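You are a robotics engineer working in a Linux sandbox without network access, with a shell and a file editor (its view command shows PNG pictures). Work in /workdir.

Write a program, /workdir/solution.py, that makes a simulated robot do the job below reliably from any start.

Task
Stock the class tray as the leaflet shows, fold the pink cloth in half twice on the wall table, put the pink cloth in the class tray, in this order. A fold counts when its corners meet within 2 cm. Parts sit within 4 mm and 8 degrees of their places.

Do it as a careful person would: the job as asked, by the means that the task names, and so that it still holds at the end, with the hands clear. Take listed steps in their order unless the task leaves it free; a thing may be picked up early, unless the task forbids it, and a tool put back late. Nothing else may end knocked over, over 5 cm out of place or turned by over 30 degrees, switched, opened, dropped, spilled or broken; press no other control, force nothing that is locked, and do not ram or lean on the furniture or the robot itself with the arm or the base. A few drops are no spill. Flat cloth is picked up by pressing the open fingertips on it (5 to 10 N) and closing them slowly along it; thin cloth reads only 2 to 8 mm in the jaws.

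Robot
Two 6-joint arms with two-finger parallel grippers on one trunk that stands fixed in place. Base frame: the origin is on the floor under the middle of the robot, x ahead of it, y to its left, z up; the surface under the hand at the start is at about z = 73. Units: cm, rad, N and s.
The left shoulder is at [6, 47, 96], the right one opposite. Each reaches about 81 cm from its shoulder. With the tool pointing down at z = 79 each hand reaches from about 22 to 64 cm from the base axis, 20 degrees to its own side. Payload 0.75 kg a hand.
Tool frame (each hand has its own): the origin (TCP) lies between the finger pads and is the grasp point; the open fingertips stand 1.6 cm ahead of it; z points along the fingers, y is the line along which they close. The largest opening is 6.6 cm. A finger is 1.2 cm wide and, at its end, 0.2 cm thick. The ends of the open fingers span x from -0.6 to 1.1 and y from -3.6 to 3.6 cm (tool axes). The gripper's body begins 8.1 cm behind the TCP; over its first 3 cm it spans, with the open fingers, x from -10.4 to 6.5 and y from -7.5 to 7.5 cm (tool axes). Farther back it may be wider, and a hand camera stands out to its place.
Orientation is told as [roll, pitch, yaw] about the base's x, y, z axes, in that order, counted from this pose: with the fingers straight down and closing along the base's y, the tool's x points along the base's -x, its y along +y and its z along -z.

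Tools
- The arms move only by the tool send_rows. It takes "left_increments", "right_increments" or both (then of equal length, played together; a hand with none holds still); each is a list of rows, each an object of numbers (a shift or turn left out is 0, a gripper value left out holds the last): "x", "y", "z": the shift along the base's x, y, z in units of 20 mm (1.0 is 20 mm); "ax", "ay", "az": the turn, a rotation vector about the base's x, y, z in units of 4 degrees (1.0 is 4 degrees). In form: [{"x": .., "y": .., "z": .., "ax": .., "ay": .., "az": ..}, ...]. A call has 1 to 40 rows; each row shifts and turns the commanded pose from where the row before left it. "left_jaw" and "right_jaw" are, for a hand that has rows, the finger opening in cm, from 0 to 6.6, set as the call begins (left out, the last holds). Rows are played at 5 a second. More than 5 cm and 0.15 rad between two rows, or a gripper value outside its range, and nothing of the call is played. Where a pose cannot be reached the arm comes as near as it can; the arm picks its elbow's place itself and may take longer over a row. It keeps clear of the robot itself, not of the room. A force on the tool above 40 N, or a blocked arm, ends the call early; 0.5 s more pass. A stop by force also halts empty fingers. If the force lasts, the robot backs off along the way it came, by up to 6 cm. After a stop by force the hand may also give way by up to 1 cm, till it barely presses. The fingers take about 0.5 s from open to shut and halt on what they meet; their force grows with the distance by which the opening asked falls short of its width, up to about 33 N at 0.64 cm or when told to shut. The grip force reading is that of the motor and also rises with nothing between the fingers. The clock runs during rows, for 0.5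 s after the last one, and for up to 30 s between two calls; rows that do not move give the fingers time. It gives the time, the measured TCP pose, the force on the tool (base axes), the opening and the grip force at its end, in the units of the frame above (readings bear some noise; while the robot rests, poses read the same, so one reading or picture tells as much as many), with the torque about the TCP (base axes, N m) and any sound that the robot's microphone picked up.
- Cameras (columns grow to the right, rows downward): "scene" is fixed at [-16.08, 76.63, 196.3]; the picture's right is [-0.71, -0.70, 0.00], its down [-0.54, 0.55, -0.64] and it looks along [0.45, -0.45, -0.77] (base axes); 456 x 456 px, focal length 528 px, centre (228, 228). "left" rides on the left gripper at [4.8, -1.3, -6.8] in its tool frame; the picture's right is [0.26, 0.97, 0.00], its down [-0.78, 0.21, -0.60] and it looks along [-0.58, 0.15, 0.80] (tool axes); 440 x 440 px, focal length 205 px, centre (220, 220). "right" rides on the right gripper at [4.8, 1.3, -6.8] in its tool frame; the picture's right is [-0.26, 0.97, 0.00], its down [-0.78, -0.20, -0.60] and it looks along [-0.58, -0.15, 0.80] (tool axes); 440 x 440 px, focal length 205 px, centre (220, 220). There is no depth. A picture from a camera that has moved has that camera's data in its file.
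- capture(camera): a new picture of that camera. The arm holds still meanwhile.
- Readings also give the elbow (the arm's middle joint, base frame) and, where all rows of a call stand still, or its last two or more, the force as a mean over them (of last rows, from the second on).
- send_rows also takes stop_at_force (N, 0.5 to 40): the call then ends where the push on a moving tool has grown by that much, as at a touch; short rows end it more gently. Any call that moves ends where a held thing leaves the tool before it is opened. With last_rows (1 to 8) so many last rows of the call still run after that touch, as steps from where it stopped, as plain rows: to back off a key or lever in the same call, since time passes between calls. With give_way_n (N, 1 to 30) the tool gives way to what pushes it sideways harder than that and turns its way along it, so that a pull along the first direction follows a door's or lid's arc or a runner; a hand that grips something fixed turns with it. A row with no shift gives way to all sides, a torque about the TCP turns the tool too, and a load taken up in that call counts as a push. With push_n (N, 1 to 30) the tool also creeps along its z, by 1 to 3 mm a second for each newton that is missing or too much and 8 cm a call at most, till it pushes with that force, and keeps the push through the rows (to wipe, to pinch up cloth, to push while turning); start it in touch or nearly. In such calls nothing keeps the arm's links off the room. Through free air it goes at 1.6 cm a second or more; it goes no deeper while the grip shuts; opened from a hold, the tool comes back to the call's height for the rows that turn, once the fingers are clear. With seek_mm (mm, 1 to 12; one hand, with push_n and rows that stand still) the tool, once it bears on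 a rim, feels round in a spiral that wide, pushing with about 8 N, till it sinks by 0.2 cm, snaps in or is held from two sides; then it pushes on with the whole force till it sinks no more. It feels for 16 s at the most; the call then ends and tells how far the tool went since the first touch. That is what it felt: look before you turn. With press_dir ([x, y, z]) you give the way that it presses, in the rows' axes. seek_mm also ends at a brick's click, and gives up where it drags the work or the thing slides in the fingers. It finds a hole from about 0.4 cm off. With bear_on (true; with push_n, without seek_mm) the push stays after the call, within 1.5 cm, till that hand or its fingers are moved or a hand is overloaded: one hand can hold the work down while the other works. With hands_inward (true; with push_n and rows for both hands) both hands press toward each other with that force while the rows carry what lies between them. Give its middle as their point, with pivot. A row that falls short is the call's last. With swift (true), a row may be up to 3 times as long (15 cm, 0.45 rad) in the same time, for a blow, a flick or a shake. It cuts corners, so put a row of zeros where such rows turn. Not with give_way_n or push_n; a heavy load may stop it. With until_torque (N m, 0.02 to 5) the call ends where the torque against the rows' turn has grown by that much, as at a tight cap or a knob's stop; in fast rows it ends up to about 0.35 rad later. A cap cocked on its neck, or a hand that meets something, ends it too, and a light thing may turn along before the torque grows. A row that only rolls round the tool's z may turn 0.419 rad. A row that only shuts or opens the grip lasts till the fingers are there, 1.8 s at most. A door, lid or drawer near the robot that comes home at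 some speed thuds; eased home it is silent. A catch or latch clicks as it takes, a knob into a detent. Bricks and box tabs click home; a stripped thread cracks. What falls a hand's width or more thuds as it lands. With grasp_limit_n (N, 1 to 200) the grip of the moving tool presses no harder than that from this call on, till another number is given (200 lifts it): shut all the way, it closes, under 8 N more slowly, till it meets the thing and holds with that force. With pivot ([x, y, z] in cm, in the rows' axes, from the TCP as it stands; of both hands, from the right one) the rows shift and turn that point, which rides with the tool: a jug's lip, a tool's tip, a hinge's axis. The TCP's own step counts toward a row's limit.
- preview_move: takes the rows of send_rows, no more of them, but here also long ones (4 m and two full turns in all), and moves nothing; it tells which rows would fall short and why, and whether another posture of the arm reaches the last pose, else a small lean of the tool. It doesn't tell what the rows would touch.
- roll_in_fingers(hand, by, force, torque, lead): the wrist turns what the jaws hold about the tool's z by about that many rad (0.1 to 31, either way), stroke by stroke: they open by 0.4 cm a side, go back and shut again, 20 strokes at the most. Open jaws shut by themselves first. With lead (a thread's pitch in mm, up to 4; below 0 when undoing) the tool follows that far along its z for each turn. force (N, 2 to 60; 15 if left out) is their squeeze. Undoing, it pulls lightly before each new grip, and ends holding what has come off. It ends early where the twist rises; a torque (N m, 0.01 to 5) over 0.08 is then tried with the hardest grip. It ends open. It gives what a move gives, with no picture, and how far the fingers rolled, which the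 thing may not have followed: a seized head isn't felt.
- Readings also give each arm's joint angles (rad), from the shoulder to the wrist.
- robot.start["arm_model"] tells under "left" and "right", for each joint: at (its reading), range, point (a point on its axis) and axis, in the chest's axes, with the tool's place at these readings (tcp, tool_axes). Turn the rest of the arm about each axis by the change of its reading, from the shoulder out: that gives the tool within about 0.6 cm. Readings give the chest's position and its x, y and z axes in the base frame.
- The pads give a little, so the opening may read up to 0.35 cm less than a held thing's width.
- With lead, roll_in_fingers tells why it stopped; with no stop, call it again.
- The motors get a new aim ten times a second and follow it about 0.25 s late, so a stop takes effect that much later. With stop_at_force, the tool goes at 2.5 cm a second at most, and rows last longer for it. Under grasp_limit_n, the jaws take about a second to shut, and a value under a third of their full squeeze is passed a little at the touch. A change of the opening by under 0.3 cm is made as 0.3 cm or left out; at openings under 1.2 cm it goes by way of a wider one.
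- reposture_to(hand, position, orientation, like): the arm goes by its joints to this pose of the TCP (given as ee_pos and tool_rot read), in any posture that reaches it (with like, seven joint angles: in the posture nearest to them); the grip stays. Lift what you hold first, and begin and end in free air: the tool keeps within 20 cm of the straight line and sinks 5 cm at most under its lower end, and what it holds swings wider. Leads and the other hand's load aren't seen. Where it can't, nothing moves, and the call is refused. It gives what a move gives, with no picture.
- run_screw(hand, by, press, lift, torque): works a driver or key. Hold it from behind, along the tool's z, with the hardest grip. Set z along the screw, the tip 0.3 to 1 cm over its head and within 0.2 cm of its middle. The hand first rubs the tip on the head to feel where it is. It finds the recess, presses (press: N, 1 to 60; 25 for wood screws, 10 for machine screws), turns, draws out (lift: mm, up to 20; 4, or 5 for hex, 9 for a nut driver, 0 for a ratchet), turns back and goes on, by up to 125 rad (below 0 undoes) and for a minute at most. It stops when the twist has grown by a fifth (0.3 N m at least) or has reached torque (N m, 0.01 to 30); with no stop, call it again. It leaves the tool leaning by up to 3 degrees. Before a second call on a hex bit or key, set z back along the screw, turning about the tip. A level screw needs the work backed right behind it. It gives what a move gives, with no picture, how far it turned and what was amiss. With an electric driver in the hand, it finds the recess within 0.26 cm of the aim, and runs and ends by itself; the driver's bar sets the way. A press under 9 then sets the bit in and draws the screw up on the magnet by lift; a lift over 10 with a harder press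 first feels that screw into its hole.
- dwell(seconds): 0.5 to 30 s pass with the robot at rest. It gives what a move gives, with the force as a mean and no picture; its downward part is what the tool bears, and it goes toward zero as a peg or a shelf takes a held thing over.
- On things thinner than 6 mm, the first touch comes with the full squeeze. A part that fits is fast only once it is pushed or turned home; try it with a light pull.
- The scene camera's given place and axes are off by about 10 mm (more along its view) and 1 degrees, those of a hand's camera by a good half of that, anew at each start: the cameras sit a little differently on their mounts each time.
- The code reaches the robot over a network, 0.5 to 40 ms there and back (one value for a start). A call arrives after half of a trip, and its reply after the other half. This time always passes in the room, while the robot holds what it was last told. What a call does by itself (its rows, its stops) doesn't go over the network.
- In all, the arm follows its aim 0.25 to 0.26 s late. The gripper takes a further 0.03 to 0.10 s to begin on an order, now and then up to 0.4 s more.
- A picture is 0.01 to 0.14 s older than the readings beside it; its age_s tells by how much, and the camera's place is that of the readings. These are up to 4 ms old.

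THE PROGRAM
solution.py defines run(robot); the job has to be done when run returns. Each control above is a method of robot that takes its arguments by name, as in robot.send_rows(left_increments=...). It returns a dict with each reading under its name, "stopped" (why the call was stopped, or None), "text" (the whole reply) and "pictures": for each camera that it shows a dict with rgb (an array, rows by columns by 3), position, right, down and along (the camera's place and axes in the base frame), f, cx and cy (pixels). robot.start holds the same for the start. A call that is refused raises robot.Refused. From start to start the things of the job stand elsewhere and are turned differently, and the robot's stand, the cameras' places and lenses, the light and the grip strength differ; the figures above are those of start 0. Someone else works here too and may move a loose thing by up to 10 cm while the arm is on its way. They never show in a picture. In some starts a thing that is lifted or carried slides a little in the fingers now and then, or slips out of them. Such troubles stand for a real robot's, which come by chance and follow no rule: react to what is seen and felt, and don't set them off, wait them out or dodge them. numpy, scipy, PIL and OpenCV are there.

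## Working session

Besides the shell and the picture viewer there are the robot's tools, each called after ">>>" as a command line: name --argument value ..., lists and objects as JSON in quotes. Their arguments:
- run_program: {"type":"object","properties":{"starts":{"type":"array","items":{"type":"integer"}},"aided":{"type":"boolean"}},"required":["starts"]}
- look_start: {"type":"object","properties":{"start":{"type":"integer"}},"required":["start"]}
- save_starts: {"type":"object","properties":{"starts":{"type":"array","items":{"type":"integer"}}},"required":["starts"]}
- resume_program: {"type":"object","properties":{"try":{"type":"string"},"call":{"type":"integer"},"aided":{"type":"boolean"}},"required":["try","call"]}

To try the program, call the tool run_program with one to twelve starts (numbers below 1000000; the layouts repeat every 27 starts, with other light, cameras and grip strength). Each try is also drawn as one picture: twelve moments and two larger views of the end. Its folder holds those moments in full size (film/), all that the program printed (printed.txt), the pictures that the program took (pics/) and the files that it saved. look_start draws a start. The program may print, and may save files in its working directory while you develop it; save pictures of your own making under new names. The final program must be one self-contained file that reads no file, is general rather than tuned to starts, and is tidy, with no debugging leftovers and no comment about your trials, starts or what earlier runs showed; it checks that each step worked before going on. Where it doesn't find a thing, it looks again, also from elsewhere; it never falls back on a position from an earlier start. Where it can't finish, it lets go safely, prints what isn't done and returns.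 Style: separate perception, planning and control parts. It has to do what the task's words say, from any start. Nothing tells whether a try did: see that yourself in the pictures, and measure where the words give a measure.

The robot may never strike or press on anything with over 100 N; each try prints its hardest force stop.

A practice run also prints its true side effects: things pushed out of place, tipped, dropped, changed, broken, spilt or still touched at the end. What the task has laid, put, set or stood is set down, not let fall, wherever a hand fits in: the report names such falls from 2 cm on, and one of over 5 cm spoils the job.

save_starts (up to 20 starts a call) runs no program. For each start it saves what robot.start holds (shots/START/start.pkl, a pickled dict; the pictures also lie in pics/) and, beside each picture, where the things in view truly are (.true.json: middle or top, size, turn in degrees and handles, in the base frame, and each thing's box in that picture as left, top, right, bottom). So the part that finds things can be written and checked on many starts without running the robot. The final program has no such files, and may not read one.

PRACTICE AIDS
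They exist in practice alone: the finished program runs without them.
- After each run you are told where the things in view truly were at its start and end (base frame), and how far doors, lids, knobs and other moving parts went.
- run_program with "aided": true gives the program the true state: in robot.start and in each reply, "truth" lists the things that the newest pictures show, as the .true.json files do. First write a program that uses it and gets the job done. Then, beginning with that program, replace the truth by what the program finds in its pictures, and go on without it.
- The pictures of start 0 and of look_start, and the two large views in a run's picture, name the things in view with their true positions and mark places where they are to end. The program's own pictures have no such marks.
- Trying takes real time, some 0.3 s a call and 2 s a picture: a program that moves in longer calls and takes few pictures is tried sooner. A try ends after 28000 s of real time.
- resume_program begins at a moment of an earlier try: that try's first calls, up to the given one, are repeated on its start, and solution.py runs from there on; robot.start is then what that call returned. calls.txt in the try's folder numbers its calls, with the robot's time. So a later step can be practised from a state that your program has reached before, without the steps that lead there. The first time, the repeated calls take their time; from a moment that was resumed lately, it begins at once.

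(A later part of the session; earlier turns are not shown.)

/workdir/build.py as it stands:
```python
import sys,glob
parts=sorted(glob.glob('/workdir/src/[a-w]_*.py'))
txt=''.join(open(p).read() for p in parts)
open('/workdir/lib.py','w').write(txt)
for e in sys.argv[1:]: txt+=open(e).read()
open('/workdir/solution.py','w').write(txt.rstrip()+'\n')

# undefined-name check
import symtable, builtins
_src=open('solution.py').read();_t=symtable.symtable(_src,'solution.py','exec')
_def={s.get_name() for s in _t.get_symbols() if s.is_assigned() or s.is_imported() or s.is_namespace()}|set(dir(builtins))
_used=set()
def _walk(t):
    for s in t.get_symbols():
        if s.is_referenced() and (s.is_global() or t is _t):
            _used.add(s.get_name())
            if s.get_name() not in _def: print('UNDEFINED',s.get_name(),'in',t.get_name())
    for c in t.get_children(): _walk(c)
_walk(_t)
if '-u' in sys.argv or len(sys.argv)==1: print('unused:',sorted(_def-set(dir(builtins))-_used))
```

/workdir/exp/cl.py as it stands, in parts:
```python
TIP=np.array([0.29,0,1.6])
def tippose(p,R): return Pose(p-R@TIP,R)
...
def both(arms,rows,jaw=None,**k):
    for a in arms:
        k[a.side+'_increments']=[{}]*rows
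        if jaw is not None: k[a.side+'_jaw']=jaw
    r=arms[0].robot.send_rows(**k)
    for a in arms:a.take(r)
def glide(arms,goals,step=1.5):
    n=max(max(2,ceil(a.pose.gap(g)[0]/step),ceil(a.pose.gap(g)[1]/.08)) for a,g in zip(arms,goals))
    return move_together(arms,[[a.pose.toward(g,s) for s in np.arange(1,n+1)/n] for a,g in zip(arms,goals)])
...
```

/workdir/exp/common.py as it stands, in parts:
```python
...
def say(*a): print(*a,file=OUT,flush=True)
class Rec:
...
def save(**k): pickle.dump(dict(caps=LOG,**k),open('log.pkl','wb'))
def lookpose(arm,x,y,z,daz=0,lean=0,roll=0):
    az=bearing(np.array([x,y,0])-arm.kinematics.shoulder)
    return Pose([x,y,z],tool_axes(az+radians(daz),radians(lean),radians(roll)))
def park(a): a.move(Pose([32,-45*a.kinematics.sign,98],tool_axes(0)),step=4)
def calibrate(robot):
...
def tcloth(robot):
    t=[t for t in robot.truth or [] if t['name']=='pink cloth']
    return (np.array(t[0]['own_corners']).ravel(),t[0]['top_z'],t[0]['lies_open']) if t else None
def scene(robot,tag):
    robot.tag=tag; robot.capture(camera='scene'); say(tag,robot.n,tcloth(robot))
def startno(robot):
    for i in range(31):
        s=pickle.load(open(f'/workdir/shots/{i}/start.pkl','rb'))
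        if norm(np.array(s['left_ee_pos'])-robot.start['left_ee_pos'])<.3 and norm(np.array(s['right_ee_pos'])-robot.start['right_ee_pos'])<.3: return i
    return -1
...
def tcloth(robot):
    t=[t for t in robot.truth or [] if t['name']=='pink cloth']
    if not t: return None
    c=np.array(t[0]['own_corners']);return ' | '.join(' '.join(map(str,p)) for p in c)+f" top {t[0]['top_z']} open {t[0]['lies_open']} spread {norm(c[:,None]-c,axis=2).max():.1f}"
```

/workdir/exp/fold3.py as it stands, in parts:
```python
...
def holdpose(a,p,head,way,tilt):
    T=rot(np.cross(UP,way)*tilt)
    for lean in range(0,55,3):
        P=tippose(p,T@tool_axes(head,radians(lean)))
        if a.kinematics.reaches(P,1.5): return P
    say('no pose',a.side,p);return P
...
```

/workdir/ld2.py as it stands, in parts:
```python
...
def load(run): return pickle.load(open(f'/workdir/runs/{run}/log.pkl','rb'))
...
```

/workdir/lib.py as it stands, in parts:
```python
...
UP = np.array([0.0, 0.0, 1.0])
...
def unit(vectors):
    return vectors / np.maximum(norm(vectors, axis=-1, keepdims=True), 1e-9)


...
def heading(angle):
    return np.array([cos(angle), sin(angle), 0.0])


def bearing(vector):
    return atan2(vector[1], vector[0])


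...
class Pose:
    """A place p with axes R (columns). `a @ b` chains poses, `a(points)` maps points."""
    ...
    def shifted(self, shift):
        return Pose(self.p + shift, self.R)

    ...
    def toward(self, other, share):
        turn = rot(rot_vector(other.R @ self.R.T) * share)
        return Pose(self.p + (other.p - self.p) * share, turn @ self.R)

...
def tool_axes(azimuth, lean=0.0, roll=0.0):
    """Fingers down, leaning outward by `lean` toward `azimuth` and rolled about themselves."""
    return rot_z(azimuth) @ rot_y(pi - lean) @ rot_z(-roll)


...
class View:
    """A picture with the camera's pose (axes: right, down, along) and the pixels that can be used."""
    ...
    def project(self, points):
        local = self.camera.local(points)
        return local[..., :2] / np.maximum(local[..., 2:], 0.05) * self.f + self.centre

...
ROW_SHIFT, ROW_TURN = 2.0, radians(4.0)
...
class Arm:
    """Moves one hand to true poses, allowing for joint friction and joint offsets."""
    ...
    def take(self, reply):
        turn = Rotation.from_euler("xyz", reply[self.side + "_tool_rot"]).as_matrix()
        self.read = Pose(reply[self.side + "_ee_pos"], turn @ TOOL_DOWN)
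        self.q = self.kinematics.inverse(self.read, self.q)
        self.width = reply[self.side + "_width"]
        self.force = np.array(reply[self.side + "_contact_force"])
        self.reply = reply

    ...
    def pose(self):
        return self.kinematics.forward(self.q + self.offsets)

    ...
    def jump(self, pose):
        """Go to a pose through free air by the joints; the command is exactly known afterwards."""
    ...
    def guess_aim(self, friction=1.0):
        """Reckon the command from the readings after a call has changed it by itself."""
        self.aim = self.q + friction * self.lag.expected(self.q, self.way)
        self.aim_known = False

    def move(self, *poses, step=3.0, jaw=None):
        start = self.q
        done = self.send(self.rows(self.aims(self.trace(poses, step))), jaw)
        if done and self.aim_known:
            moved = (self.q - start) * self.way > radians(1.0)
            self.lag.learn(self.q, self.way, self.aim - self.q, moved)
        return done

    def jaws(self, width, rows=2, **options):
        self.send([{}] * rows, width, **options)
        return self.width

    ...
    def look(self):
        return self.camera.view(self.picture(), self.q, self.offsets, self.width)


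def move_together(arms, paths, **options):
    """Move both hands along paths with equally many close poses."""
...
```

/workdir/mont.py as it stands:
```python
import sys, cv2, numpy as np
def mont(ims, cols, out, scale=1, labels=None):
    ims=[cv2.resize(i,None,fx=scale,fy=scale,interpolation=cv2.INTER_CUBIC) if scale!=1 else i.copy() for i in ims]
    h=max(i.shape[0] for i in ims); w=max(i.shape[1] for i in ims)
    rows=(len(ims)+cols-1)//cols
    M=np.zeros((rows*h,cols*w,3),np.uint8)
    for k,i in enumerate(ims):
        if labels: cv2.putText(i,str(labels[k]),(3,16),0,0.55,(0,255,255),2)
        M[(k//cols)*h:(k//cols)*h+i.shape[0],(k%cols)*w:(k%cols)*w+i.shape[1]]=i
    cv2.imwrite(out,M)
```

```bash
cd /workdir && for s in 0 1 2 4 5 7; do tail -n +3 runs/012_start$s/out.txt | sed 's/array//g;s/  */ /g'; echo; done
```

```text
pressed [(([-0.05, 0.13, -0.01]), 8.2, -0.2), (([-0.17, 0. , -0.07]), 5.8, 0.2)]
shut [(([ 0.11, 0.07, -0.05]), 0.25, 11.8), (([ 0.07, 0.07, -0.06]), 0.19, 32.9)]
lift [(0.22, 11.6), (0.19, 32.8)]
hang 46 49.5 19.7 74.6 | 48.5 -14.1 75.0 | 49.6 -13.7 75.1 | 50.9 18.9 74.7 top 87.2 open 0.12 spread 33.8
down 52 49.4 19.5 73.1 | 48.9 -14.5 73.1 | 49.1 -14.1 73.1 | 49.5 19.0 73.1 top 76.2 open 0.46 spread 34.0
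[(([-0.14, -0.29, 0.09]), 0.22), (([0.14, 0.09, 0.33]), 0.19)]
laid 56 49.5 19.5 73.1 | 49.0 -14.5 73.1 | 49.1 -14.2 73.1 | 49.6 19.0 73.1 top 75.5 open 0.48 spread 34.0
strip [ 36.8 -14.02 49.56 -14.61 49.91 19.26 37.21 18.81] [32.83 12.77 33.87 12.71]
pressed [(([ 0.31, -0.42, 1.05]), -1.0, -0.4)]
shut [(([ 0.8 , -0.89, -0.13]), 0.0, 0.1)]
lift [(0.0, 0.1)]
hang 69 49.8 19.1 73.1 | 49.3 -14.9 73.1 | 49.4 -14.5 73.1 | 49.9 18.6 73.1 top 75.5 open 0.47 spread 34.0
no pose left [ 43.37 -11.35 87.95]
down 74 49.8 19.1 73.1 | 49.3 -14.8 73.1 | 49.4 -14.5 73.1 | 50.0 18.6 73.1 top 75.3 open 0.47 spread 33.9
[(([-0.38, 0.03, -1.17]), 0.0)]
laid 78 50.1 20.9 73.1 | 49.4 -12.8 73.1 | 49.5 -12.5 73.1 | 50.2 20.5 73.1 top 75.4 open 0.48 spread 33.7
square [ 36.97 -12.63 49.57 -12.92 50.9 20.51 37.57 20.57] [33.2 12.6 33.46 13.33]

pressed [(([-0.07, -0.02, 0.16]), 10.1, 0.3), (([-0.02, 0.02, -0.05]), 8.1, 0.1)]
shut [(([-0.07, -0.2 , 0.13]), 0.2, 14.7), (([ 0.11, 0.18, -0.08]), 0.15, 33.1)]
lift [(0.2, 14.4), (0.17, 32.3)]
hang 46 50.6 20.3 74.8 | 51.7 -13.2 74.8 | 56.3 -12.8 73.1 | 54.6 20.1 73.1 top 87.2 open 0.2 spread 33.6
down 52 49.8 19.7 73.1 | 48.6 -13.1 73.1 | 52.0 -13.6 73.1 | 52.5 19.8 73.1 top 75.7 open 0.53 spread 33.4
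[(([ 0.04, -0.14, 0.25]), 0.2), (([-0.16, 0.05, 0.09]), 0.15)]
laid 56 50.0 19.7 73.1 | 48.7 -13.1 73.1 | 52.1 -13.6 73.1 | 52.7 19.7 73.1 top 74.5 open 0.54 spread 33.4
strip [ 37.04 -13.13 52.86 -13.84 52.27 20.08 37.73 20.04] [33.17 15.83 33.92 14.54]
pressed [(([ 0.04, -0.27, 0.17]), 3.9, -0.2)]
shut [(([ 0.45, -0.6 , 0.15]), 0.27, 9.4)]
lift [(0.27, 8.3)]
hang 69 51.7 2.9 74.6 | 49.2 0.7 73.1 | 53.1 -0.2 74.7 | 50.6 6.7 74.4 top 90.8 open 0.1 spread 7.3
no pose left [ 44.98 -10.26 87.95]
down 74 53.9 -4.8 73.1 | 50.0 -7.8 74.6 | 50.0 -7.2 74.6 | 49.1 2.3 73.2 top 76.5 open 0.23 spread 10.2
[(([0.03, 0.36, 0.05]), 0.27)]
laid 78 54.1 -4.4 73.1 | 50.3 -7.6 74.4 | 51.0 -6.3 73.4 | 49.2 2.6 73.2 top 76.7 open 0.24 spread 10.3
square [41.55 -8.78 53.47 -4.6 48.58 11.78 37.13 7.71] [17.07 12.63 17.09 12.16]

pressed [(([ 0.1 , -0.02, 0.13]), 13.3, 0.1), (([ 0.32, 0.12, -0.16]), 6.1, -0.4)]
shut [(([ 0.22, -0.15, 0.12]), 0.24, 11.8), (([ 0.75, 0.5 , -0.2 ]), 0.19, 12.9)]
lift [(0.24, 11.9), (0.19, 13.5)]
hang 46 50.2 25.3 74.7 | 47.4 -8.1 74.6 | 54.4 -7.4 73.1 | 50.7 24.9 74.8 top 87.1 open 0.2 spread 33.5
down 52 49.4 24.7 73.1 | 48.1 -9.2 73.1 | 52.0 -8.1 73.1 | 49.4 25.1 73.1 top 75.8 open 0.51 spread 34.3
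[(([0.03, 0.02, 0.15]), 0.24), (([-0.04, -0.28, -0.19]), 0.19)]
laid 56 49.5 24.7 73.1 | 48.2 -9.2 73.1 | 52.0 -8.0 73.1 | 49.7 25.2 73.1 top 74.8 open 0.53 spread 34.4
strip [36.91 -8.52 53.65 -8.62 49.6 25.87 36.86 24.69] [33.21 16.74 34.72 12.8 ]
pressed [(([0.05, 0.09, 0.07]), 6.4, 0.3)]
shut [(([ 0.43, -0.08, 0.08]), 0.22, 33.5)]
lift [(0.22, 33.7)]
hang 69 50.5 10.3 74.4 | 49.8 7.6 73.1 | 53.1 6.3 75.1 | 50.1 11.0 73.9 top 90.6 open 0.07 spread 5.7
down 74 52.5 -0.9 73.1 | 49.9 -3.4 73.1 | 54.1 -0.7 73.1 | 47.9 1.7 73.1 top 76.9 open 0.25 spread 6.6
[(([ 0.09, -0.12, 0.3 ]), 0.22)]
laid 78 52.5 -0.6 73.1 | 50.0 -3.2 73.1 | 54.2 -0.3 73.1 | 47.8 1.8 73.1 top 75.9 open 0.27 spread 6.7
square [40.45 -4.04 54.33 -1.48 50.17 16.72 36.3 12.91] [17.46 14.11 18.67 14.39]

pressed [(([ 0.13, -0.01, 0.07]), 10.7, 0.3), (([0.3 , 0.18, 0.05]), 6.6, -0.9)]
shut [(([ 0.31, -0.11, 0.05]), 0.2, 19.3), (([0.43, 0.53, 0.02]), 0.0, 25.9)]
lift [(0.2, 19.6), (0.0, 26.2)]
hang 46 49.0 27.4 75.9 | 36.8 -2.6 73.1 | 63.7 -0.9 73.1 | 49.0 27.2 76.3 top 88.3 open 0.61 spread 32.5
down 52 46.5 28.4 75.7 | 37.3 -1.7 73.1 | 63.7 1.2 73.1 | 49.0 26.3 74.5 top 77.2 open 0.59 spread 32.3
[(([-0. , -0.1 , 0.21]), 0.2), (([-0.08, -0.14, 0.02]), 0.0)]
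laid 56 46.8 28.4 75.7 | 37.3 -1.7 73.1 | 63.7 1.2 73.1 | 49.2 26.4 74.3 top 76.7 open 0.6 spread 32.1
strip [39.84 -2.82 66.99 -7.17 51.16 29.38 36.86 24.48] [27.46 27.5 39.84 15.12]
pressed [(([ 0.19, -0.08, 0.05]), 6.7, -0.0)]
shut [(([ 0.63, -0.29, 0.04]), 0.31, 4.0)]
lift [(0.31, 3.0)]
hang 69 50.2 15.7 73.2 | 45.8 9.5 73.1 | 51.9 5.1 74.3 | 51.6 15.5 74.3 top 91.3 open 0.12 spread 10.8
down 74 55.4 1.2 73.9 | 47.6 -0.8 73.1 | 48.7 -4.3 74.0 | 49.9 8.0 73.1 top 78.5 open 0.18 spread 12.4
[(([ 0.39, -0.1 , 0.45]), 0.31)]
laid 78 55.4 1.2 74.0 | 47.6 -0.7 73.1 | 48.7 -4.3 73.6 | 50.0 8.0 73.1 top 77.9 open 0.19 spread 12.4
square [41.27 -0.23 54.55 -3.32 56.24 13.05 44.24 15.22] [15.73 13.64 16.46 12.2 ]

pressed [(([-0.08, 0.1 , -0.09]), 8.9, 0.0), (([0.02, 0.1 , 0.65]), 8.8, -0.2)]
shut [(([ 0.06, 0.06, -0.12]), 0.22, 32.9), (([0.24, 0.22, 0.64]), 0.22, 18.3)]
lift [(0.22, 33.2), (0.22, 18.1)]

pressed [(([0.13, 0.13, 0.14]), 13.2, 0.3), (([0.09, 0.22, 0.06]), 4.7, -0.5)]
shut [(([0.16, 0.13, 0.14]), 0.18, 24.8), (([0.27, 0.67, 0.05]), 0.29, 6.7)]
lift [(0.18, 25.7), (0.22, 6.1)]
hang 46 42.5 27.1 73.8 | 43.9 -6.7 74.4 | 44.1 -6.7 75.6 | 43.3 26.6 73.9 top 87.7 open 0.12 spread 33.9
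down 52 45.7 26.5 73.1 | 45.7 -7.5 73.1 | 44.4 -7.6 73.2 | 45.7 25.8 73.2 top 75.8 open 0.51 spread 34.1
[(([ 0.1 , -0.11, 0.21]), 0.18), (([-0.16, -0.06, 0.08]), 0.22)]
laid 56 45.7 26.5 73.1 | 45.7 -7.5 73.1 | 44.7 -7.5 73.2 | 45.8 25.8 73.1 top 75.0 open 0.52 spread 34.0
strip [32.21 -8.06 46.23 -8.03 46.28 26.08 32.49 25.88] [33.94 14.02 34.11 13.79]
pressed [(([ 0.03, -0.12, 0.15]), 7.5, 0.2)]
shut [(([ 0.2 , -0.42, 0.14]), 0.36, 4.2)]
lift [(0.29, 2.5)]
hang 69 45.5 12.7 73.1 | 44.9 7.8 73.6 | 44.3 7.4 74.0 | 46.5 9.7 74.5 top 90.9 open 0.1 spread 5.5
down 74 46.3 -3.0 73.3 | 46.5 -0.5 73.4 | 46.0 -0.8 73.7 | 47.0 0.2 73.1 top 77.7 open 0.23 spread 3.3
[(([ 0.04, -0.43, 0.3 ]), 0.29)]
laid 78 46.4 -3.0 73.3 | 46.5 -0.5 73.4 | 46.1 -0.7 73.7 | 47.0 0.2 73.1 top 76.3 open 0.25 spread 3.3
square [33.58 -1.17 46.89 -1.41 46.23 16.29 32.45 14.65] [15.87 13.31 17.71 13.87]
```

```bash
cd /workdir && python -c "
import json
for t in json.load(open('shots/0/pics/000_scene.true.json')) if __import__('os').path.exists('shots/0/pics/000_scene.true.json') else []:
    if t['name'] in('wall table','pink cloth','leaflet'): print(t)
"; ls shots/0 shots/0/pics; python -c "
import cv2,numpy as np
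from mont import mont
a=[cv2.imread(f) for f in ('runs/012_start0/pics/000_scene.png','runs/012_start7/pics/000_scene.png','runs/012_start5/pics/000_scene.png')]
a=[np.clip((i/255.)**.6*255,0,255).astype(np.uint8) for i in a]
mont(a,3,'v/m.png',1.4)"; ls runs/012_start0/film
```

```text
shots/0:
pics
start.pkl

shots/0/pics:
000_left.json
000_left.png
000_left.true.json
000_right.json
000_right.png
000_right.true.json
000_scene.json
000_scene.png
000_scene.true.json
00_0s.png
01_12s.png
02_25s.png
03_36s.png
04_50s.png
05_66s.png
06_74s.png
07_85s.png
08_98s.png
09_112s.png
10_116s.png
11_123s.pngTraceback (most recent call last):
  File "<string>", line 4, in <module>
    if t['name'] in('wall table','pink cloth','leaflet'): print(t)
       ~^^^^^^^^
TypeError: string indices must be integers, not 'str'
```

View /workdir/runs/012_start7/film.png

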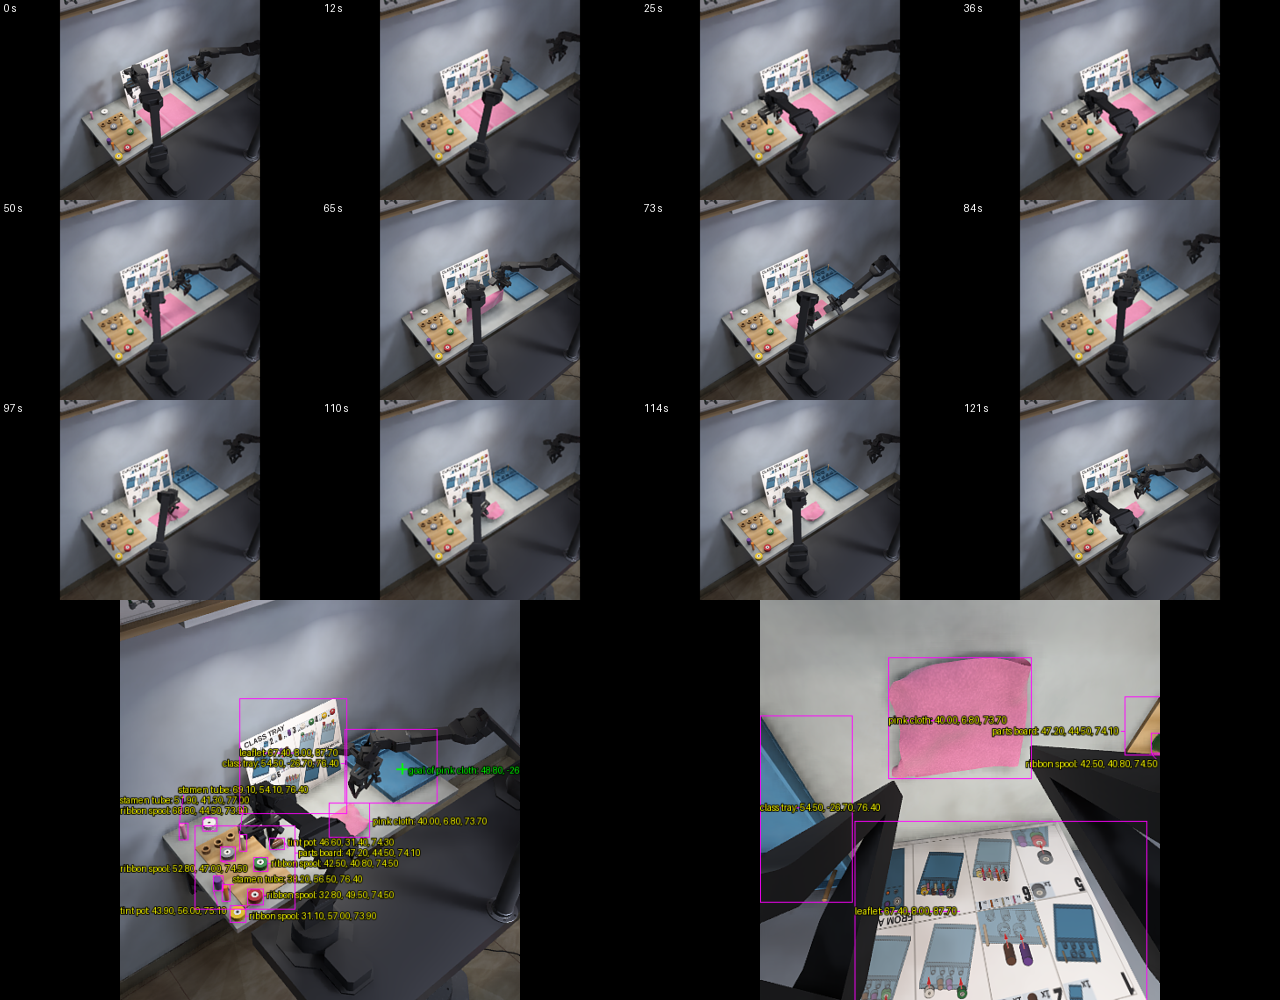

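```bash
cd /workdir && cat > t2.py <<'E'
import pickle,cv2,numpy as np
from lib import *
from mont import mont
ims=[]
for s in (7,0,5):
    st=pickle.load(open(f'shots/{s}/start.pkl','rb'));v=View(st['pictures']['scene'])
    im=np.clip((st['pictures']['scene']['rgb'][...,::-1]/255.)**.5*300-30,0,255).astype(np.uint8);im=cv2.resize(im,None,fx=1.5,fy=1.5,interpolation=cv2.INTER_CUBIC)
    for z,col in((83,(0,255,0)),):
        for x in (10,20):
            p=(v.project(np.array([[x,y,z] for y in range(-60,61,20)],float))+.5)*1.5
            for q in p: cv2.circle(im,tuple(int(a) for a in q),2,col,-1)
    ims.append(im)
mont(ims,3,'v/m.png')
E
python t2.py; python -c "
import json
d=json.load(open('shots/0/pics/000_scene.true.json'))
for t in d[list(d)[-1]] if isinstance(d[list(d)[-1]],list) else []:
    if t['name'] in('wall table','pink cloth','leaflet'): print(t)
print(list(d))"
```

```text
{'name': 'pink cloth', 'centre': [49.1, 2.8, 73.1], 'corners': [[35.0, -13.7, 73.1], [62.6, -13.5, 73.1], [63.2, 18.7, 73.1], [35.4, 19.5, 73.1]], 'top_z': 74.1, 'own_corners': [[35.4, 19.5, 73.1], [35.0, -13.7, 73.1], [62.6, -13.5, 73.1], [63.2, 18.7, 73.1]], 'lies_open': 0.98, 'box': [160, 195, 303, 299]}
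{'name': 'wall table', 'top': [56.0, 5.0, 73.0], 'size': [98.0, 45.7], 'yaw': -90.0}
['time_s', 'things']
```

View /workdir/v/m.png

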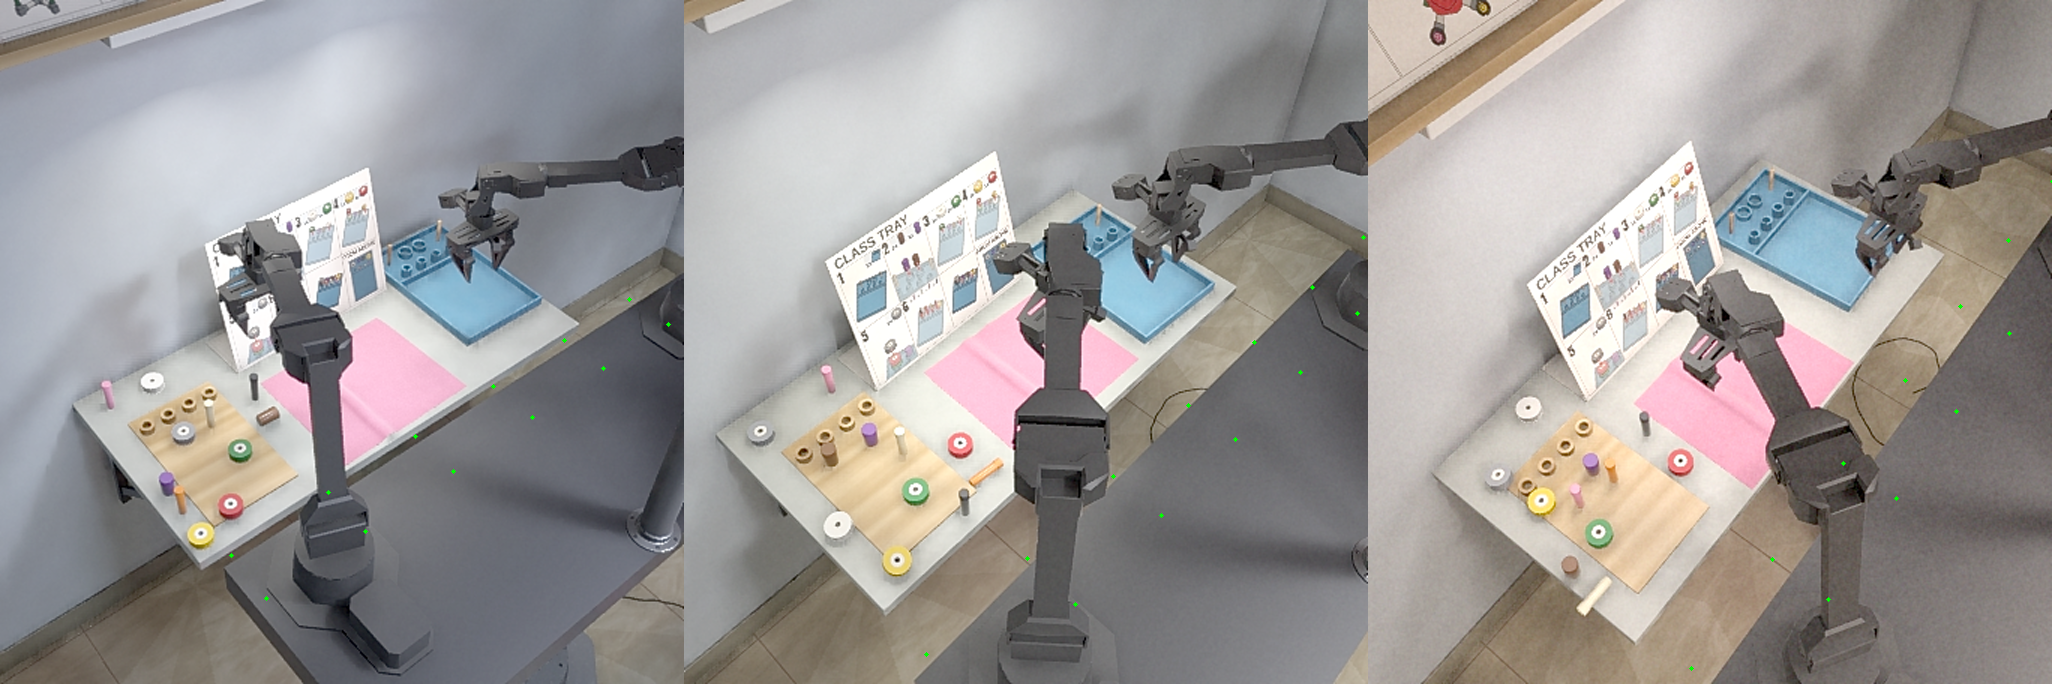

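```bash
cd /workdir && head -2 runs/012_start0/out.txt | cut -c1-120 && sed -n '/^def holdpose/,/^def lay/p' exp/fold3.py | sed '$d' >> exp/cl.py && cat >> exp/cl.py <<'E'
def setup(robot,ol,orr):
    L,R=Arm(robot,'left'),Arm(robot,'right');L.offsets=np.radians(ol);R.offsets=np.radians(orr)
    return L,R
def raw(robot,cam): robot.capture(camera=cam)
def own(robot):
    robot.capture(camera='scene');return np.array([t for t in robot.truth if t['name']=='pink cloth'][0]['own_corners'])
E
cat > exp/p3.py <<'E'
def test(a,y,w,dout,h,force,lift=4):
    robot=a.robot;c=own(robot);e=np.interp(y,[c[1,1],c[0,1]],[c[1,0],c[0,0]]);g=np.array([e+dout-w/2,y,73.1])
    P=holdpose(a,g,a.kinematics.sign*pi/2,heading(0),h/w)
    say('tilt sign',(P([0,w/2,1.6])-P([0,-w/2,1.6])))
    a.move(P.shifted(UP*3),jaw=w);a.move(P.shifted(UP*.5),step=1)
    both([a],3,push_n=force,press_dir=[0,0,-1]);p0=a.pose;f0=a.force[2];raw(robot,a.side)
    both([a],12,0,push_n=force,press_dir=[0,0,-1],grasp_limit_n=6);w1=a.width;f1=a.reply[a.side+'_gripper_force'];both([a],3,0,grasp_limit_n=200)
    p1=a.pose;w2=a.width;raw(robot,a.side)
    glide([a],[a.pose.shifted(UP*lift)],1);a.guess_aim();raw(robot,a.side)
    say(f'w{w} f{force} fz {f0} tilt {degrees(P.R[2,1]):.2f} {degrees(p0.R[2,1]):.2f} {degrees(p1.R[2,1]):.2f} d',p0.p-P.p,p1.p-P.p,'widths',w1,f1,w2,a.width,a.reply[a.side+'_gripper_force'],tcloth(robot))
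    a.move(P.shifted(UP*.8+[1,0,0]),step=1);a.jaws(2,3);a.move(P.shifted(UP*.8+[4,0,0]),P.shifted(UP*6+[3,0,0]))
def run(robot):
    robot=Rec(robot)
    L,R=setup(robot,[-0.43,-0.14,0.,1.54,0.5,3.94],[-0.22,0.12,-0.42,0.66,0.89,0.75])
    L.jump(Pose([40,25,90],tool_axes(-1)));R.jump(Pose([40,-20,90],tool_axes(1)))
    test(L,16,4,.7,.25,8);test(L,7,4,.7,.5,8);park(L)
    test(R,-11,3,.5,.3,10);test(R,-2,5.5,.7,.3,10)
E
python build.py exp/common.py exp/cl.py exp/p3.py
```

```text
0
offs [-0.41  0.05 -0.21  1.56  0.63  3.87] [-0.23  0.14 -0.46  0.68  0.94  0.78] corners [ 35.28  19.2   34.87 -13.82  6
```

>>> resume_program --try "012_start0" --call 56 --aided true

```text
start 0: the program ran to its end; ended at 148 s after 55 calls; force stops 1, the hardest at 40 N; side effects: none; picture: runs/013_start0/film.png
truly, at the start (base frame, cm): class tray middle [53.4, -29.7, 76.4], turned -93.0 degrees; ribbon spool middle [43.7, 37.9, 74.5], turned 152.0 degrees; ribbon spool middle [48.1, 51.1, 74.2], turned -62.0 degrees; ribbon spool middle [45.3, 25.8, 73.9], turned 90.0 degrees; ribbon spool middle [36.4, 48.5, 74.4], turned -161.0 degrees; ribbon spool middle [73.2, 49.2, 73.9], turned -35.0 degrees; stamen tube middle [35.3, 34.2, 76.4], turned -33.0 degrees; stamen tube middle [38.0, 26.5, 73.9], turned 175.0 degrees; stamen tube middle [51.9, 33.8, 77.0], turned -110.0 degrees; stamen tube middle [72.5, 34.0, 76.4], turned -66.0 degrees; tint pot middle [57.7, 36.3, 75.7], turned -70.0 degrees; tint pot middle [59.5, 43.9, 75.7], turned 123.0 degrees; pink cloth middle [49.1, 2.8, 73.1], its own corners [[35.4, 19.5, 73.1], [35.0, -13.7, 73.1], [62.6, -13.5, 73.1], [63.2, 18.7, 73.1]], 98% lying open; wall table top [56.0, 5.0, 73.0],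 turned -90.0 degrees; class tray top [47.6, -29.4, 73.5], turned -93.0 degrees
truly, at the end (base frame, cm): class tray middle [53.4, -29.7, 76.4], turned -93.0 degrees; ribbon spool middle [48.1, 51.1, 74.2], turned -62.0 degrees; ribbon spool middle [36.4, 48.5, 74.4], turned -161.0 degrees; ribbon spool middle [73.2, 49.2, 73.9], turned -35.0 degrees; stamen tube middle [35.3, 34.2, 76.4], turned -33.0 degrees; stamen tube middle [51.9, 33.8, 77.0], turned -110.0 degrees; stamen tube middle [72.5, 34.0, 76.4], turned -66.0 degrees; tint pot middle [57.7, 36.3, 75.7], turned -70.0 degrees; tint pot middle [59.5, 43.9, 75.7], turned 123.0 degrees; pink cloth middle [44.9, 10.7, 73.6], its own corners [[47.3, 24.0, 74.0], [56.3, -1.3, 73.1], [58.5, 1.8, 73.1], [46.7, 24.8, 75.6]], 45% lying open; wall table top [56.0, 5.0, 73.0], turned -90.0 degrees; class tray top [47.6, -29.4, 73.5], turned -93.0 degrees; leaflet middle [72.6, 7.3, 87.7], turned -88.0 degrees; parts board middle [52.2, 39.5, 74.1], turned -90.0 degrees
```

```bash
cd /workdir && cat runs/013_start0/out.txt; cat > mc.py <<'E'
import sys,glob,cv2,os
from mont import mont
d=sys.argv[1];lo=int(sys.argv[2]);cols=int(sys.argv[3]);x0,y0,x1,y1=map(int,sys.argv[4].split(','));sc=float(sys.argv[5]);skip=sys.argv[6] if len(sys.argv)>6 else 'scene'
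fs=[f for f in sorted(glob.glob(f'runs/{d}/pics/*.png'),key=lambda f:int(os.path.basename(f).split('_')[0])) if lo<=int(os.path.basename(f).split('_')[0]) and skip not in f]
mont([cv2.imread(f)[y0:y1,x0:x1] for f in fs],cols,'v/m.png',sc,[os.path.basename(f)[:-4] for f in fs]);print(len(fs))
E
python mc.py 013_start0 68 3 60,60,380,260 1.2
```

```text
tilt sign [ 3.99  0.   -0.25]
w4 f8 fz 9.6 tilt -3.58 -3.34 -2.30 d [ 0.39 -0.4   0.08] [ 0.81 -0.8   0.12] widths 1.52 3.7 0.74 0.15 32.7 50.9 18.8 73.1 | 49.4 -13.7 73.1 | 49.7 -13.4 73.1 | 49.7 17.9 77.2 top 77.2 open 0.47 spread 32.5
tilt sign [ 3.97  0.   -0.5 ]
w4 f8 fz 6.4 tilt -7.14 -5.87 -4.77 d [ 0.3  -0.1   0.29] [ 0.78 -0.53  0.16] widths 0.78 4.2 0.78 0.22 25.8 51.8 19.0 73.1 | 50.4 -13.0 73.1 | 51.7 -12.4 73.1 | 53.5 18.3 73.8 top 76.1 open 0.48 spread 32.0
tilt sign [-2.99  0.    0.3 ]
w3 f10 fz 13.3 tilt 5.72 5.68 5.00 d [0.14 0.   0.19] [ 0.71 -0.12  0.05] widths 0.0 20.8 0.0 0.0 20.3 47.2 24.1 74.3 | 54.9 -2.4 73.1 | 56.8 0.5 73.1 | 46.8 24.8 75.5 top 76.8 open 0.44 spread 28.5
tilt sign [-5.49  0.    0.3 ]
STOP 44 stopped in row 5 (right hand): the force on the tool passed its limit at 40 N (the readings are from after the stop); the commanded pose is now the measured one
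w5.5 f10 fz 4.0 tilt 3.12 1.90 0.35 d [0.37 0.06 0.48] [0.97 0.86 0.29] widths 0.0 9.6 0.0 0.0 9.4 47.3 24.0 74.0 | 56.3 -1.3 73.1 | 58.5 1.8 73.1 | 46.7 24.8 75.6 top 77.0 open 0.45 spread 27.9
12
```

View /workdir/v/m.png

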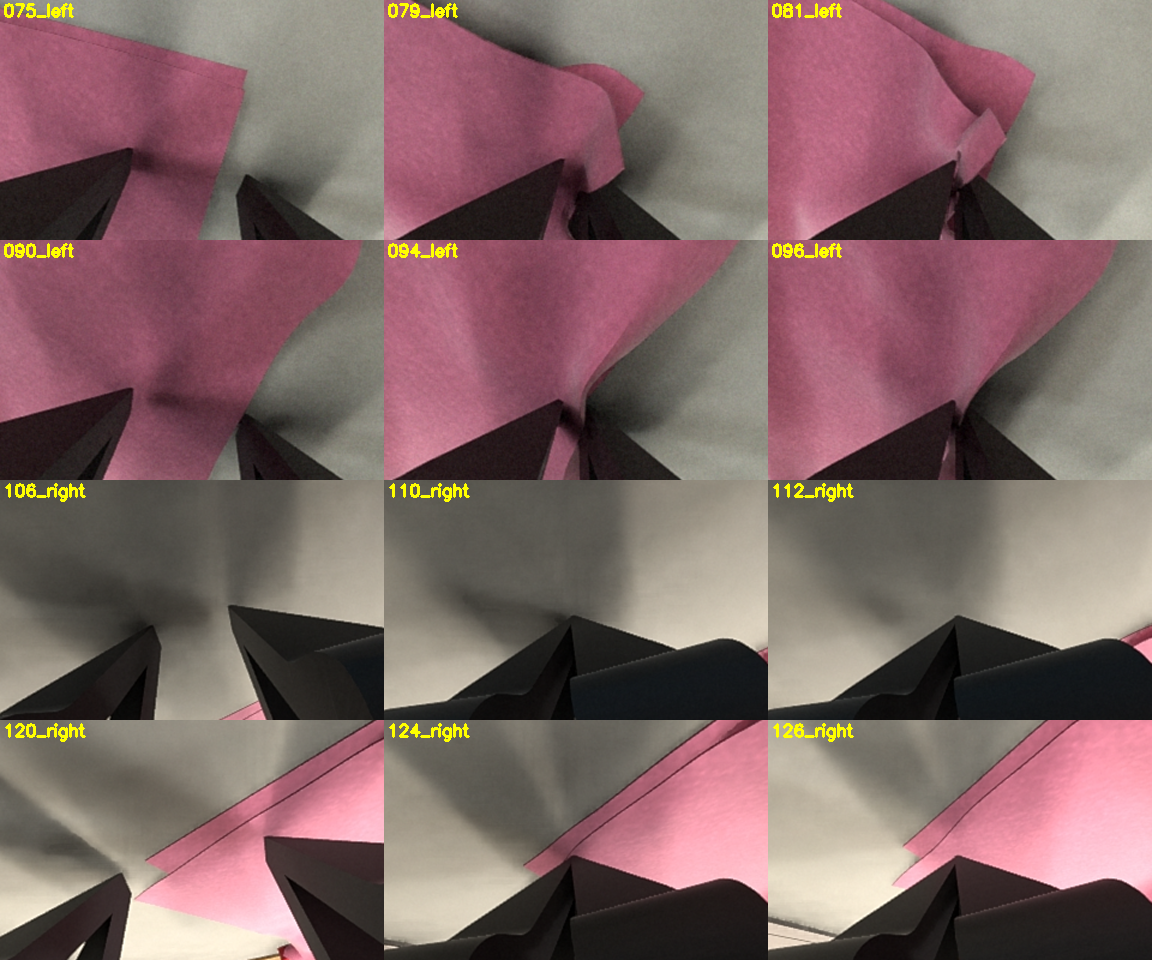

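```bash
cd /workdir && cat > exp/cl2.py <<'E'
def tr_(robot,name,key):
    no=robot.no%27
    import json,glob
    for f in sorted(glob.glob(f'/workdir/shots/{no}/pics/*.true.json')):
        for t in json.load(open(f))['things']:
            if t['name']==name and key in t: return t
def level(arms,force):
    for k in range(2):
        rows={}
        for a in arms:
            t=a.pose.R[2,1];ax=unit(a.pose.R[:,0]*[1,1,0]);v=-np.sign(np.cross(ax,a.pose.R[:,1])[2])*ax*np.clip(2*t,-.03,.03)*(abs(t)>.002)/ROW_TURN
            rows[a.side+'_increments']=[dict(ax=v[0],ay=v[1]),{},{}]
        r=arms[0].robot.send_rows(**rows,push_n=force,press_dir=[0,0,-1])
        for a in arms:a.take(r)
        say(' level',[(round(degrees(a.pose.R[2,1]),2),a.force[2].item()) for a in arms])
def pinch(arms,poses,w,force=6):
    robot=arms[0].robot
    for a,P in zip(arms,poses): a.move(P.shifted(UP*2),jaw=w);a.move(P.shifted(UP*.4),step=1)
    both(arms,3,push_n=force,press_dir=[0,0,-1]);say('pressed',[(a.pose.p-P.p,a.force[2].item(),round(degrees(a.pose.R[2,1]),1)) for a,P in zip(arms,poses)])
    level(arms,force)
    both(arms,14,0,push_n=force,press_dir=[0,0,-1],grasp_limit_n=6);both(arms,2,0,grasp_limit_n=200)
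    say('shut',[(a.pose.p-P.p,a.width,a.reply[a.side+'_gripper_force']) for a,P in zip(arms,poses)])
    glide(arms,[a.pose.shifted(UP*4) for a in arms],1)
    for a in arms:a.guess_aim();a.look()
    say('lift',[(a.width,a.reply[a.side+'_gripper_force']) for a in arms],tcloth(robot))
def lay(arms,length,end,way,heads,tilt,drag=3,top_ok=1.5):
    robot=arms[0].robot
    glide(arms,[a.pose.shifted(UP*(73+length+top_ok+1.5-a.pose(TIP)[2])) for a in arms])
    A=[holdpose(a,e-way*(length+drag)+UP*(length+3),h,way,0) for a,e,h in zip(arms,end,heads)]
    B=[holdpose(a,e+UP*1.3,h,way,tilt) for a,e,h in zip(arms,end,heads)]
    glide(arms,A);both(arms,4)
    paths=[]
    for e,Pa,Pb in zip(end,A,B):
        path=[]
        for s in np.linspace(0,1,25)[1:]:
            d=s*(length+drag);z=np.interp(d,[0,1.5,4.5,length+drag],[length+1.5,length-1.2,length-2.8,1.3])
            path.append(tippose(e-way*(length+drag-d)+UP*z,Pa.toward(Pb,s).R))
        paths.append(path)
    move_together(arms,paths)
    if norm(arms[0].pose.p-paths[0][-1].p)>2: say(arms[0].reply['text'][:400])
    both(arms,3,2.5)
    glide(arms,[a.pose.shifted(way*3.5+UP*.3) for a in arms],1);glide(arms,[a.pose.shifted(UP*8) for a in arms],2);scene(robot,'laid')
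E
cat > exp/fold4.py <<'E'
def run(robot):
    robot=Rec(robot)
    try: go(robot)
    finally: save()
def go(robot):
    robot.no=no=startno(robot);say(no)
    L,R,c=calibrate(robot);arms=(L,R)
    NL,NR,FR,FL=c;yaw=bearing(FL+FR-NL-NR);ex=heading(yaw);ey=np.cross(UP,ex);w,f=6.6,5
    poses=[]
    for a,s in((L,1),(R,-1)):
        g=((NL+FL)/2 if s>0 else (NR+FR)/2)-s*ey*2.5
        P=holdpose(a,g,yaw-s*pi/2,ex,0)
        a.move(P.shifted(UP*10));poses.append(P)
    pinch(arms,poses,w,f)
    tt=tr_(robot,'class tray','top');ty=radians(tt['yaw']+90);ex=heading(ty);ey=np.cross(UP,ex);comp=np.array(tt['top'])*[1,1,0]+UP*73.1
    rim=no in(0,4)
    span=norm((L.pose(TIP)-R.pose(TIP))[:2])-.2
    if rim: mid=comp+ex*5+ey*(11-2.5+16.3);ends=[mid+ey*span/2,mid-ey*span/2+UP*2]
    else:
        ex=heading(0);ey=np.cross(UP,ex);xe={2:33.15,7:28.2}[no];mid=np.array([xe+15,comp[1]+11.5+12+16.65,73.1]);ends=[mid+ey*span/2,mid-ey*span/2]
    lay(arms,13.85-w/2+.5,ends,ex,[ty*rim-pi/2,ty*rim+pi/2],0)
    for a in arms:
        a.move(lookpose(a,mid[0]-5,mid[1]-a.kinematics.sign*16,90,0,15,-35*a.kinematics.sign),jaw=6.6);robot.tag='strip';a.look()
    say('n',robot.n)
E
python build.py exp/common.py exp/cl.py exp/cl2.py exp/fold4.py
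```

```text
(no output)
```

>>> run_program --starts '[0,2,4]' --aided true

```text
start 0: the program ran to its end; ended at 90 s after 58 calls; force stops 0; side effects: none; picture: runs/014_start0/film.png
truly, at the start (base frame, cm): class tray middle [53.4, -29.7, 76.4], turned -93.0 degrees; ribbon spool middle [43.7, 37.9, 74.5], turned 152.0 degrees; ribbon spool middle [48.1, 51.1, 74.2], turned -62.0 degrees; ribbon spool middle [45.3, 25.8, 73.9], turned 90.0 degrees; ribbon spool middle [36.4, 48.5, 74.4], turned -161.0 degrees; ribbon spool middle [73.2, 49.2, 73.9], turned -35.0 degrees; stamen tube middle [35.3, 34.2, 76.4], turned -33.0 degrees; stamen tube middle [38.0, 26.5, 73.9], turned 175.0 degrees; stamen tube middle [51.9, 33.8, 77.0], turned -110.0 degrees; stamen tube middle [72.5, 34.0, 76.4], turned -66.0 degrees; tint pot middle [57.7, 36.3, 75.7], turned -70.0 degrees; tint pot middle [59.5, 43.9, 75.7], turned 123.0 degrees; pink cloth middle [49.1, 2.8, 73.1], its own corners [[35.4, 19.5, 73.1], [35.0, -13.7, 73.1], [62.6, -13.5, 73.1], [63.2, 18.7, 73.1]], 98% lying open; wall table top [56.0, 5.0, 73.0], turned -90.0 degrees; class tray top [47.6, -29.4, 73.5], turned -93.0 degrees
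truly, at the end (base frame, cm): class tray middle [53.4, -29.7, 76.4], turned -93.0 degrees; ribbon spool middle [43.7, 37.9, 74.5], turned 152.0 degrees; ribbon spool middle [48.1, 51.1, 74.2], turned -62.0 degrees; ribbon spool middle [45.3, 25.8, 73.9], turned 90.0 degrees; ribbon spool middle [36.4, 48.5, 74.4], turned -161.0 degrees; ribbon spool middle [73.2, 49.2, 73.9], turned -35.0 degrees; stamen tube middle [35.3, 34.2, 76.4], turned -33.0 degrees; stamen tube middle [38.0, 26.5, 73.9], turned 175.0 degrees; stamen tube middle [51.9, 33.8, 77.0], turned -110.0 degrees; stamen tube middle [72.5, 34.0, 76.4], turned -66.0 degrees; tint pot middle [57.7, 36.3, 75.7], turned -70.0 degrees; tint pot middle [59.5, 43.9, 75.7], turned 123.0 degrees; pink cloth middle [49.7, -4.8, 73.6], its own corners [[43.6, 12.2, 73.1], [42.6, -20.6, 74.9], [43.2, -20.3, 74.6], [44.1, 11.6, 73.1]], 47% lying open; wall table top [56.0, 5.0, 73.0], turned -90.0 degrees; class tray top [47.6, -29.4, 73.5], turned -93.0 degrees; leaflet middle [72.6, 7.3, 87.7], turned -88.0 degrees

start 2: the program ran to its end; ended at 91 s after 58 calls; force stops 0; side effects: none; picture: runs/014_start2/film.png
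truly, at the start (base frame, cm): class tray middle [57.0, -24.6, 76.4], turned -87.0 degrees; ribbon spool middle [52.1, 56.9, 73.9], turned 166.0 degrees; ribbon spool middle [74.0, 44.2, 73.9], turned -91.0 degrees; ribbon spool middle [38.1, 32.3, 73.9], turned -172.0 degrees; ribbon spool middle [50.8, 49.8, 74.5], turned 129.0 degrees; ribbon spool middle [72.7, 52.5, 73.9], turned -101.0 degrees; stamen tube middle [74.0, 36.9, 76.4], turned 88.0 degrees; stamen tube middle [34.1, 54.3, 76.4], turned -94.0 degrees; stamen tube middle [52.4, 30.9, 76.4], turned -92.0 degrees; stamen tube middle [66.8, 39.8, 77.0], turned 174.0 degrees; tint pot middle [63.2, 31.4, 75.1], turned 22.0 degrees; tint pot middle [40.2, 46.0, 75.7], turned -87.0 degrees; pink cloth middle [48.8, 8.4, 73.1], its own corners [[35.8, 25.7, 73.1], [33.9, -7.5, 73.1], [61.6, -8.4, 73.1], [63.6, 23.6, 73.1]], 100% lying open; wall table top [56.0, 10.0, 73.0], turned -90.0 degrees; class tray top [51.2, -24.9, 73.5], turned -87.0 degrees
truly, at the end (base frame, cm): class tray middle [57.0, -24.6, 76.4], turned -87.0 degrees; ribbon spool middle [52.1, 56.9, 73.9], turned 166.0 degrees; ribbon spool middle [74.0, 44.2, 73.9], turned -91.0 degrees; ribbon spool middle [38.1, 32.3, 73.9], turned -172.0 degrees; ribbon spool middle [50.8, 49.8, 74.5], turned 129.0 degrees; ribbon spool middle [72.7, 52.5, 73.9], turned -101.0 degrees; stamen tube middle [74.0, 36.9, 76.4], turned 88.0 degrees; stamen tube middle [34.1, 54.3, 76.4], turned -94.0 degrees; stamen tube middle [52.4, 30.9, 76.4], turned -92.0 degrees; stamen tube middle [66.8, 39.8, 77.0], turned 174.0 degrees; tint pot middle [63.2, 31.4, 75.1], turned 22.0 degrees; tint pot middle [40.2, 46.0, 75.7], turned -87.0 degrees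; pink cloth middle [43.4, 14.6, 73.3], its own corners [[38.3, 31.0, 75.6], [36.9, -2.1, 73.5], [36.0, -1.4, 73.1], [39.0, 30.2, 74.7]], 48% lying open; wall table top [56.0, 10.0, 73.0], turned -90.0 degrees; class tray top [51.2, -24.9, 73.5], turned -87.0 degrees; parts board middle [52.2, 44.5, 74.1], turned -90.0 degrees

start 4: the program ran to its end; ended at 90 s after 58 calls; force stops 0; side effects: none; picture: runs/014_start4/film.png
truly, at the start (base frame, cm): class tray middle [55.1, -29.8, 76.4], turned -89.0 degrees; ribbon spool middle [72.6, 33.5, 73.9], turned -86.0 degrees; ribbon spool middle [46.5, 51.0, 74.2], turned -174.0 degrees; ribbon spool middle [37.5, 48.3, 74.5], turned 25.0 degrees; ribbon spool middle [55.9, 44.5, 74.5], turned 57.0 degrees; ribbon spool middle [55.8, 30.5, 74.5], turned 140.0 degrees; stamen tube middle [56.1, 36.4, 77.0], turned -92.0 degrees; stamen tube middle [64.4, 52.2, 76.4], turned 81.0 degrees; stamen tube middle [33.4, 34.4, 76.4], turned 56.0 degrees; stamen tube middle [57.7, 52.2, 76.4], turned 152.0 degrees; tint pot middle [73.7, 43.4, 75.1], turned -152.0 degrees; tint pot middle [72.5, 52.7, 75.1], turned -40.0 degrees; pink cloth middle [48.2, 8.0, 73.1], its own corners [[34.5, 24.7, 73.1], [34.1, -8.5, 73.1], [61.8, -8.3, 73.1], [62.3, 23.9, 73.1]], 98% lying open; wall table top [56.0, 5.0, 73.0], turned -90.0 degrees; class tray top [49.4, -29.9, 73.5], turned -89.0 degrees
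truly, at the end (base frame, cm): class tray middle [55.1, -29.8, 76.4], turned -89.0 degrees; ribbon spool middle [72.6, 33.5, 73.9], turned -86.0 degrees; ribbon spool middle [46.5, 51.0, 74.2], turned -174.0 degrees; ribbon spool middle [37.5, 48.3, 74.5], turned 25.0 degrees; ribbon spool middle [55.9, 44.5, 74.5], turned 57.0 degrees; ribbon spool middle [55.8, 30.5, 74.5], turned 140.0 degrees; stamen tube middle [56.1, 36.4, 77.0], turned -92.0 degrees; stamen tube middle [64.4, 52.2, 76.4], turned 81.0 degrees; stamen tube middle [33.4, 34.4, 76.4], turned 56.0 degrees; stamen tube middle [57.7, 52.2, 76.4], turned 152.0 degrees; tint pot middle [73.7, 43.4, 75.1], turned -152.0 degrees; tint pot middle [72.5, 52.7, 75.1], turned -40.0 degrees; pink cloth middle [50.1, -5.4, 73.6], its own corners [[42.9, 11.2, 73.1], [44.1, -21.4, 74.5], [44.8, -21.0, 74.2], [43.4, 10.5, 73.1]], 47% lying open; wall table top [56.0, 5.0, 73.0], turned -90.0 degrees; class tray top [49.4, -29.9, 73.5], turned -89.0 degrees; leaflet middle [72.5, 6.7, 87.7], turned -91.0 degrees
```

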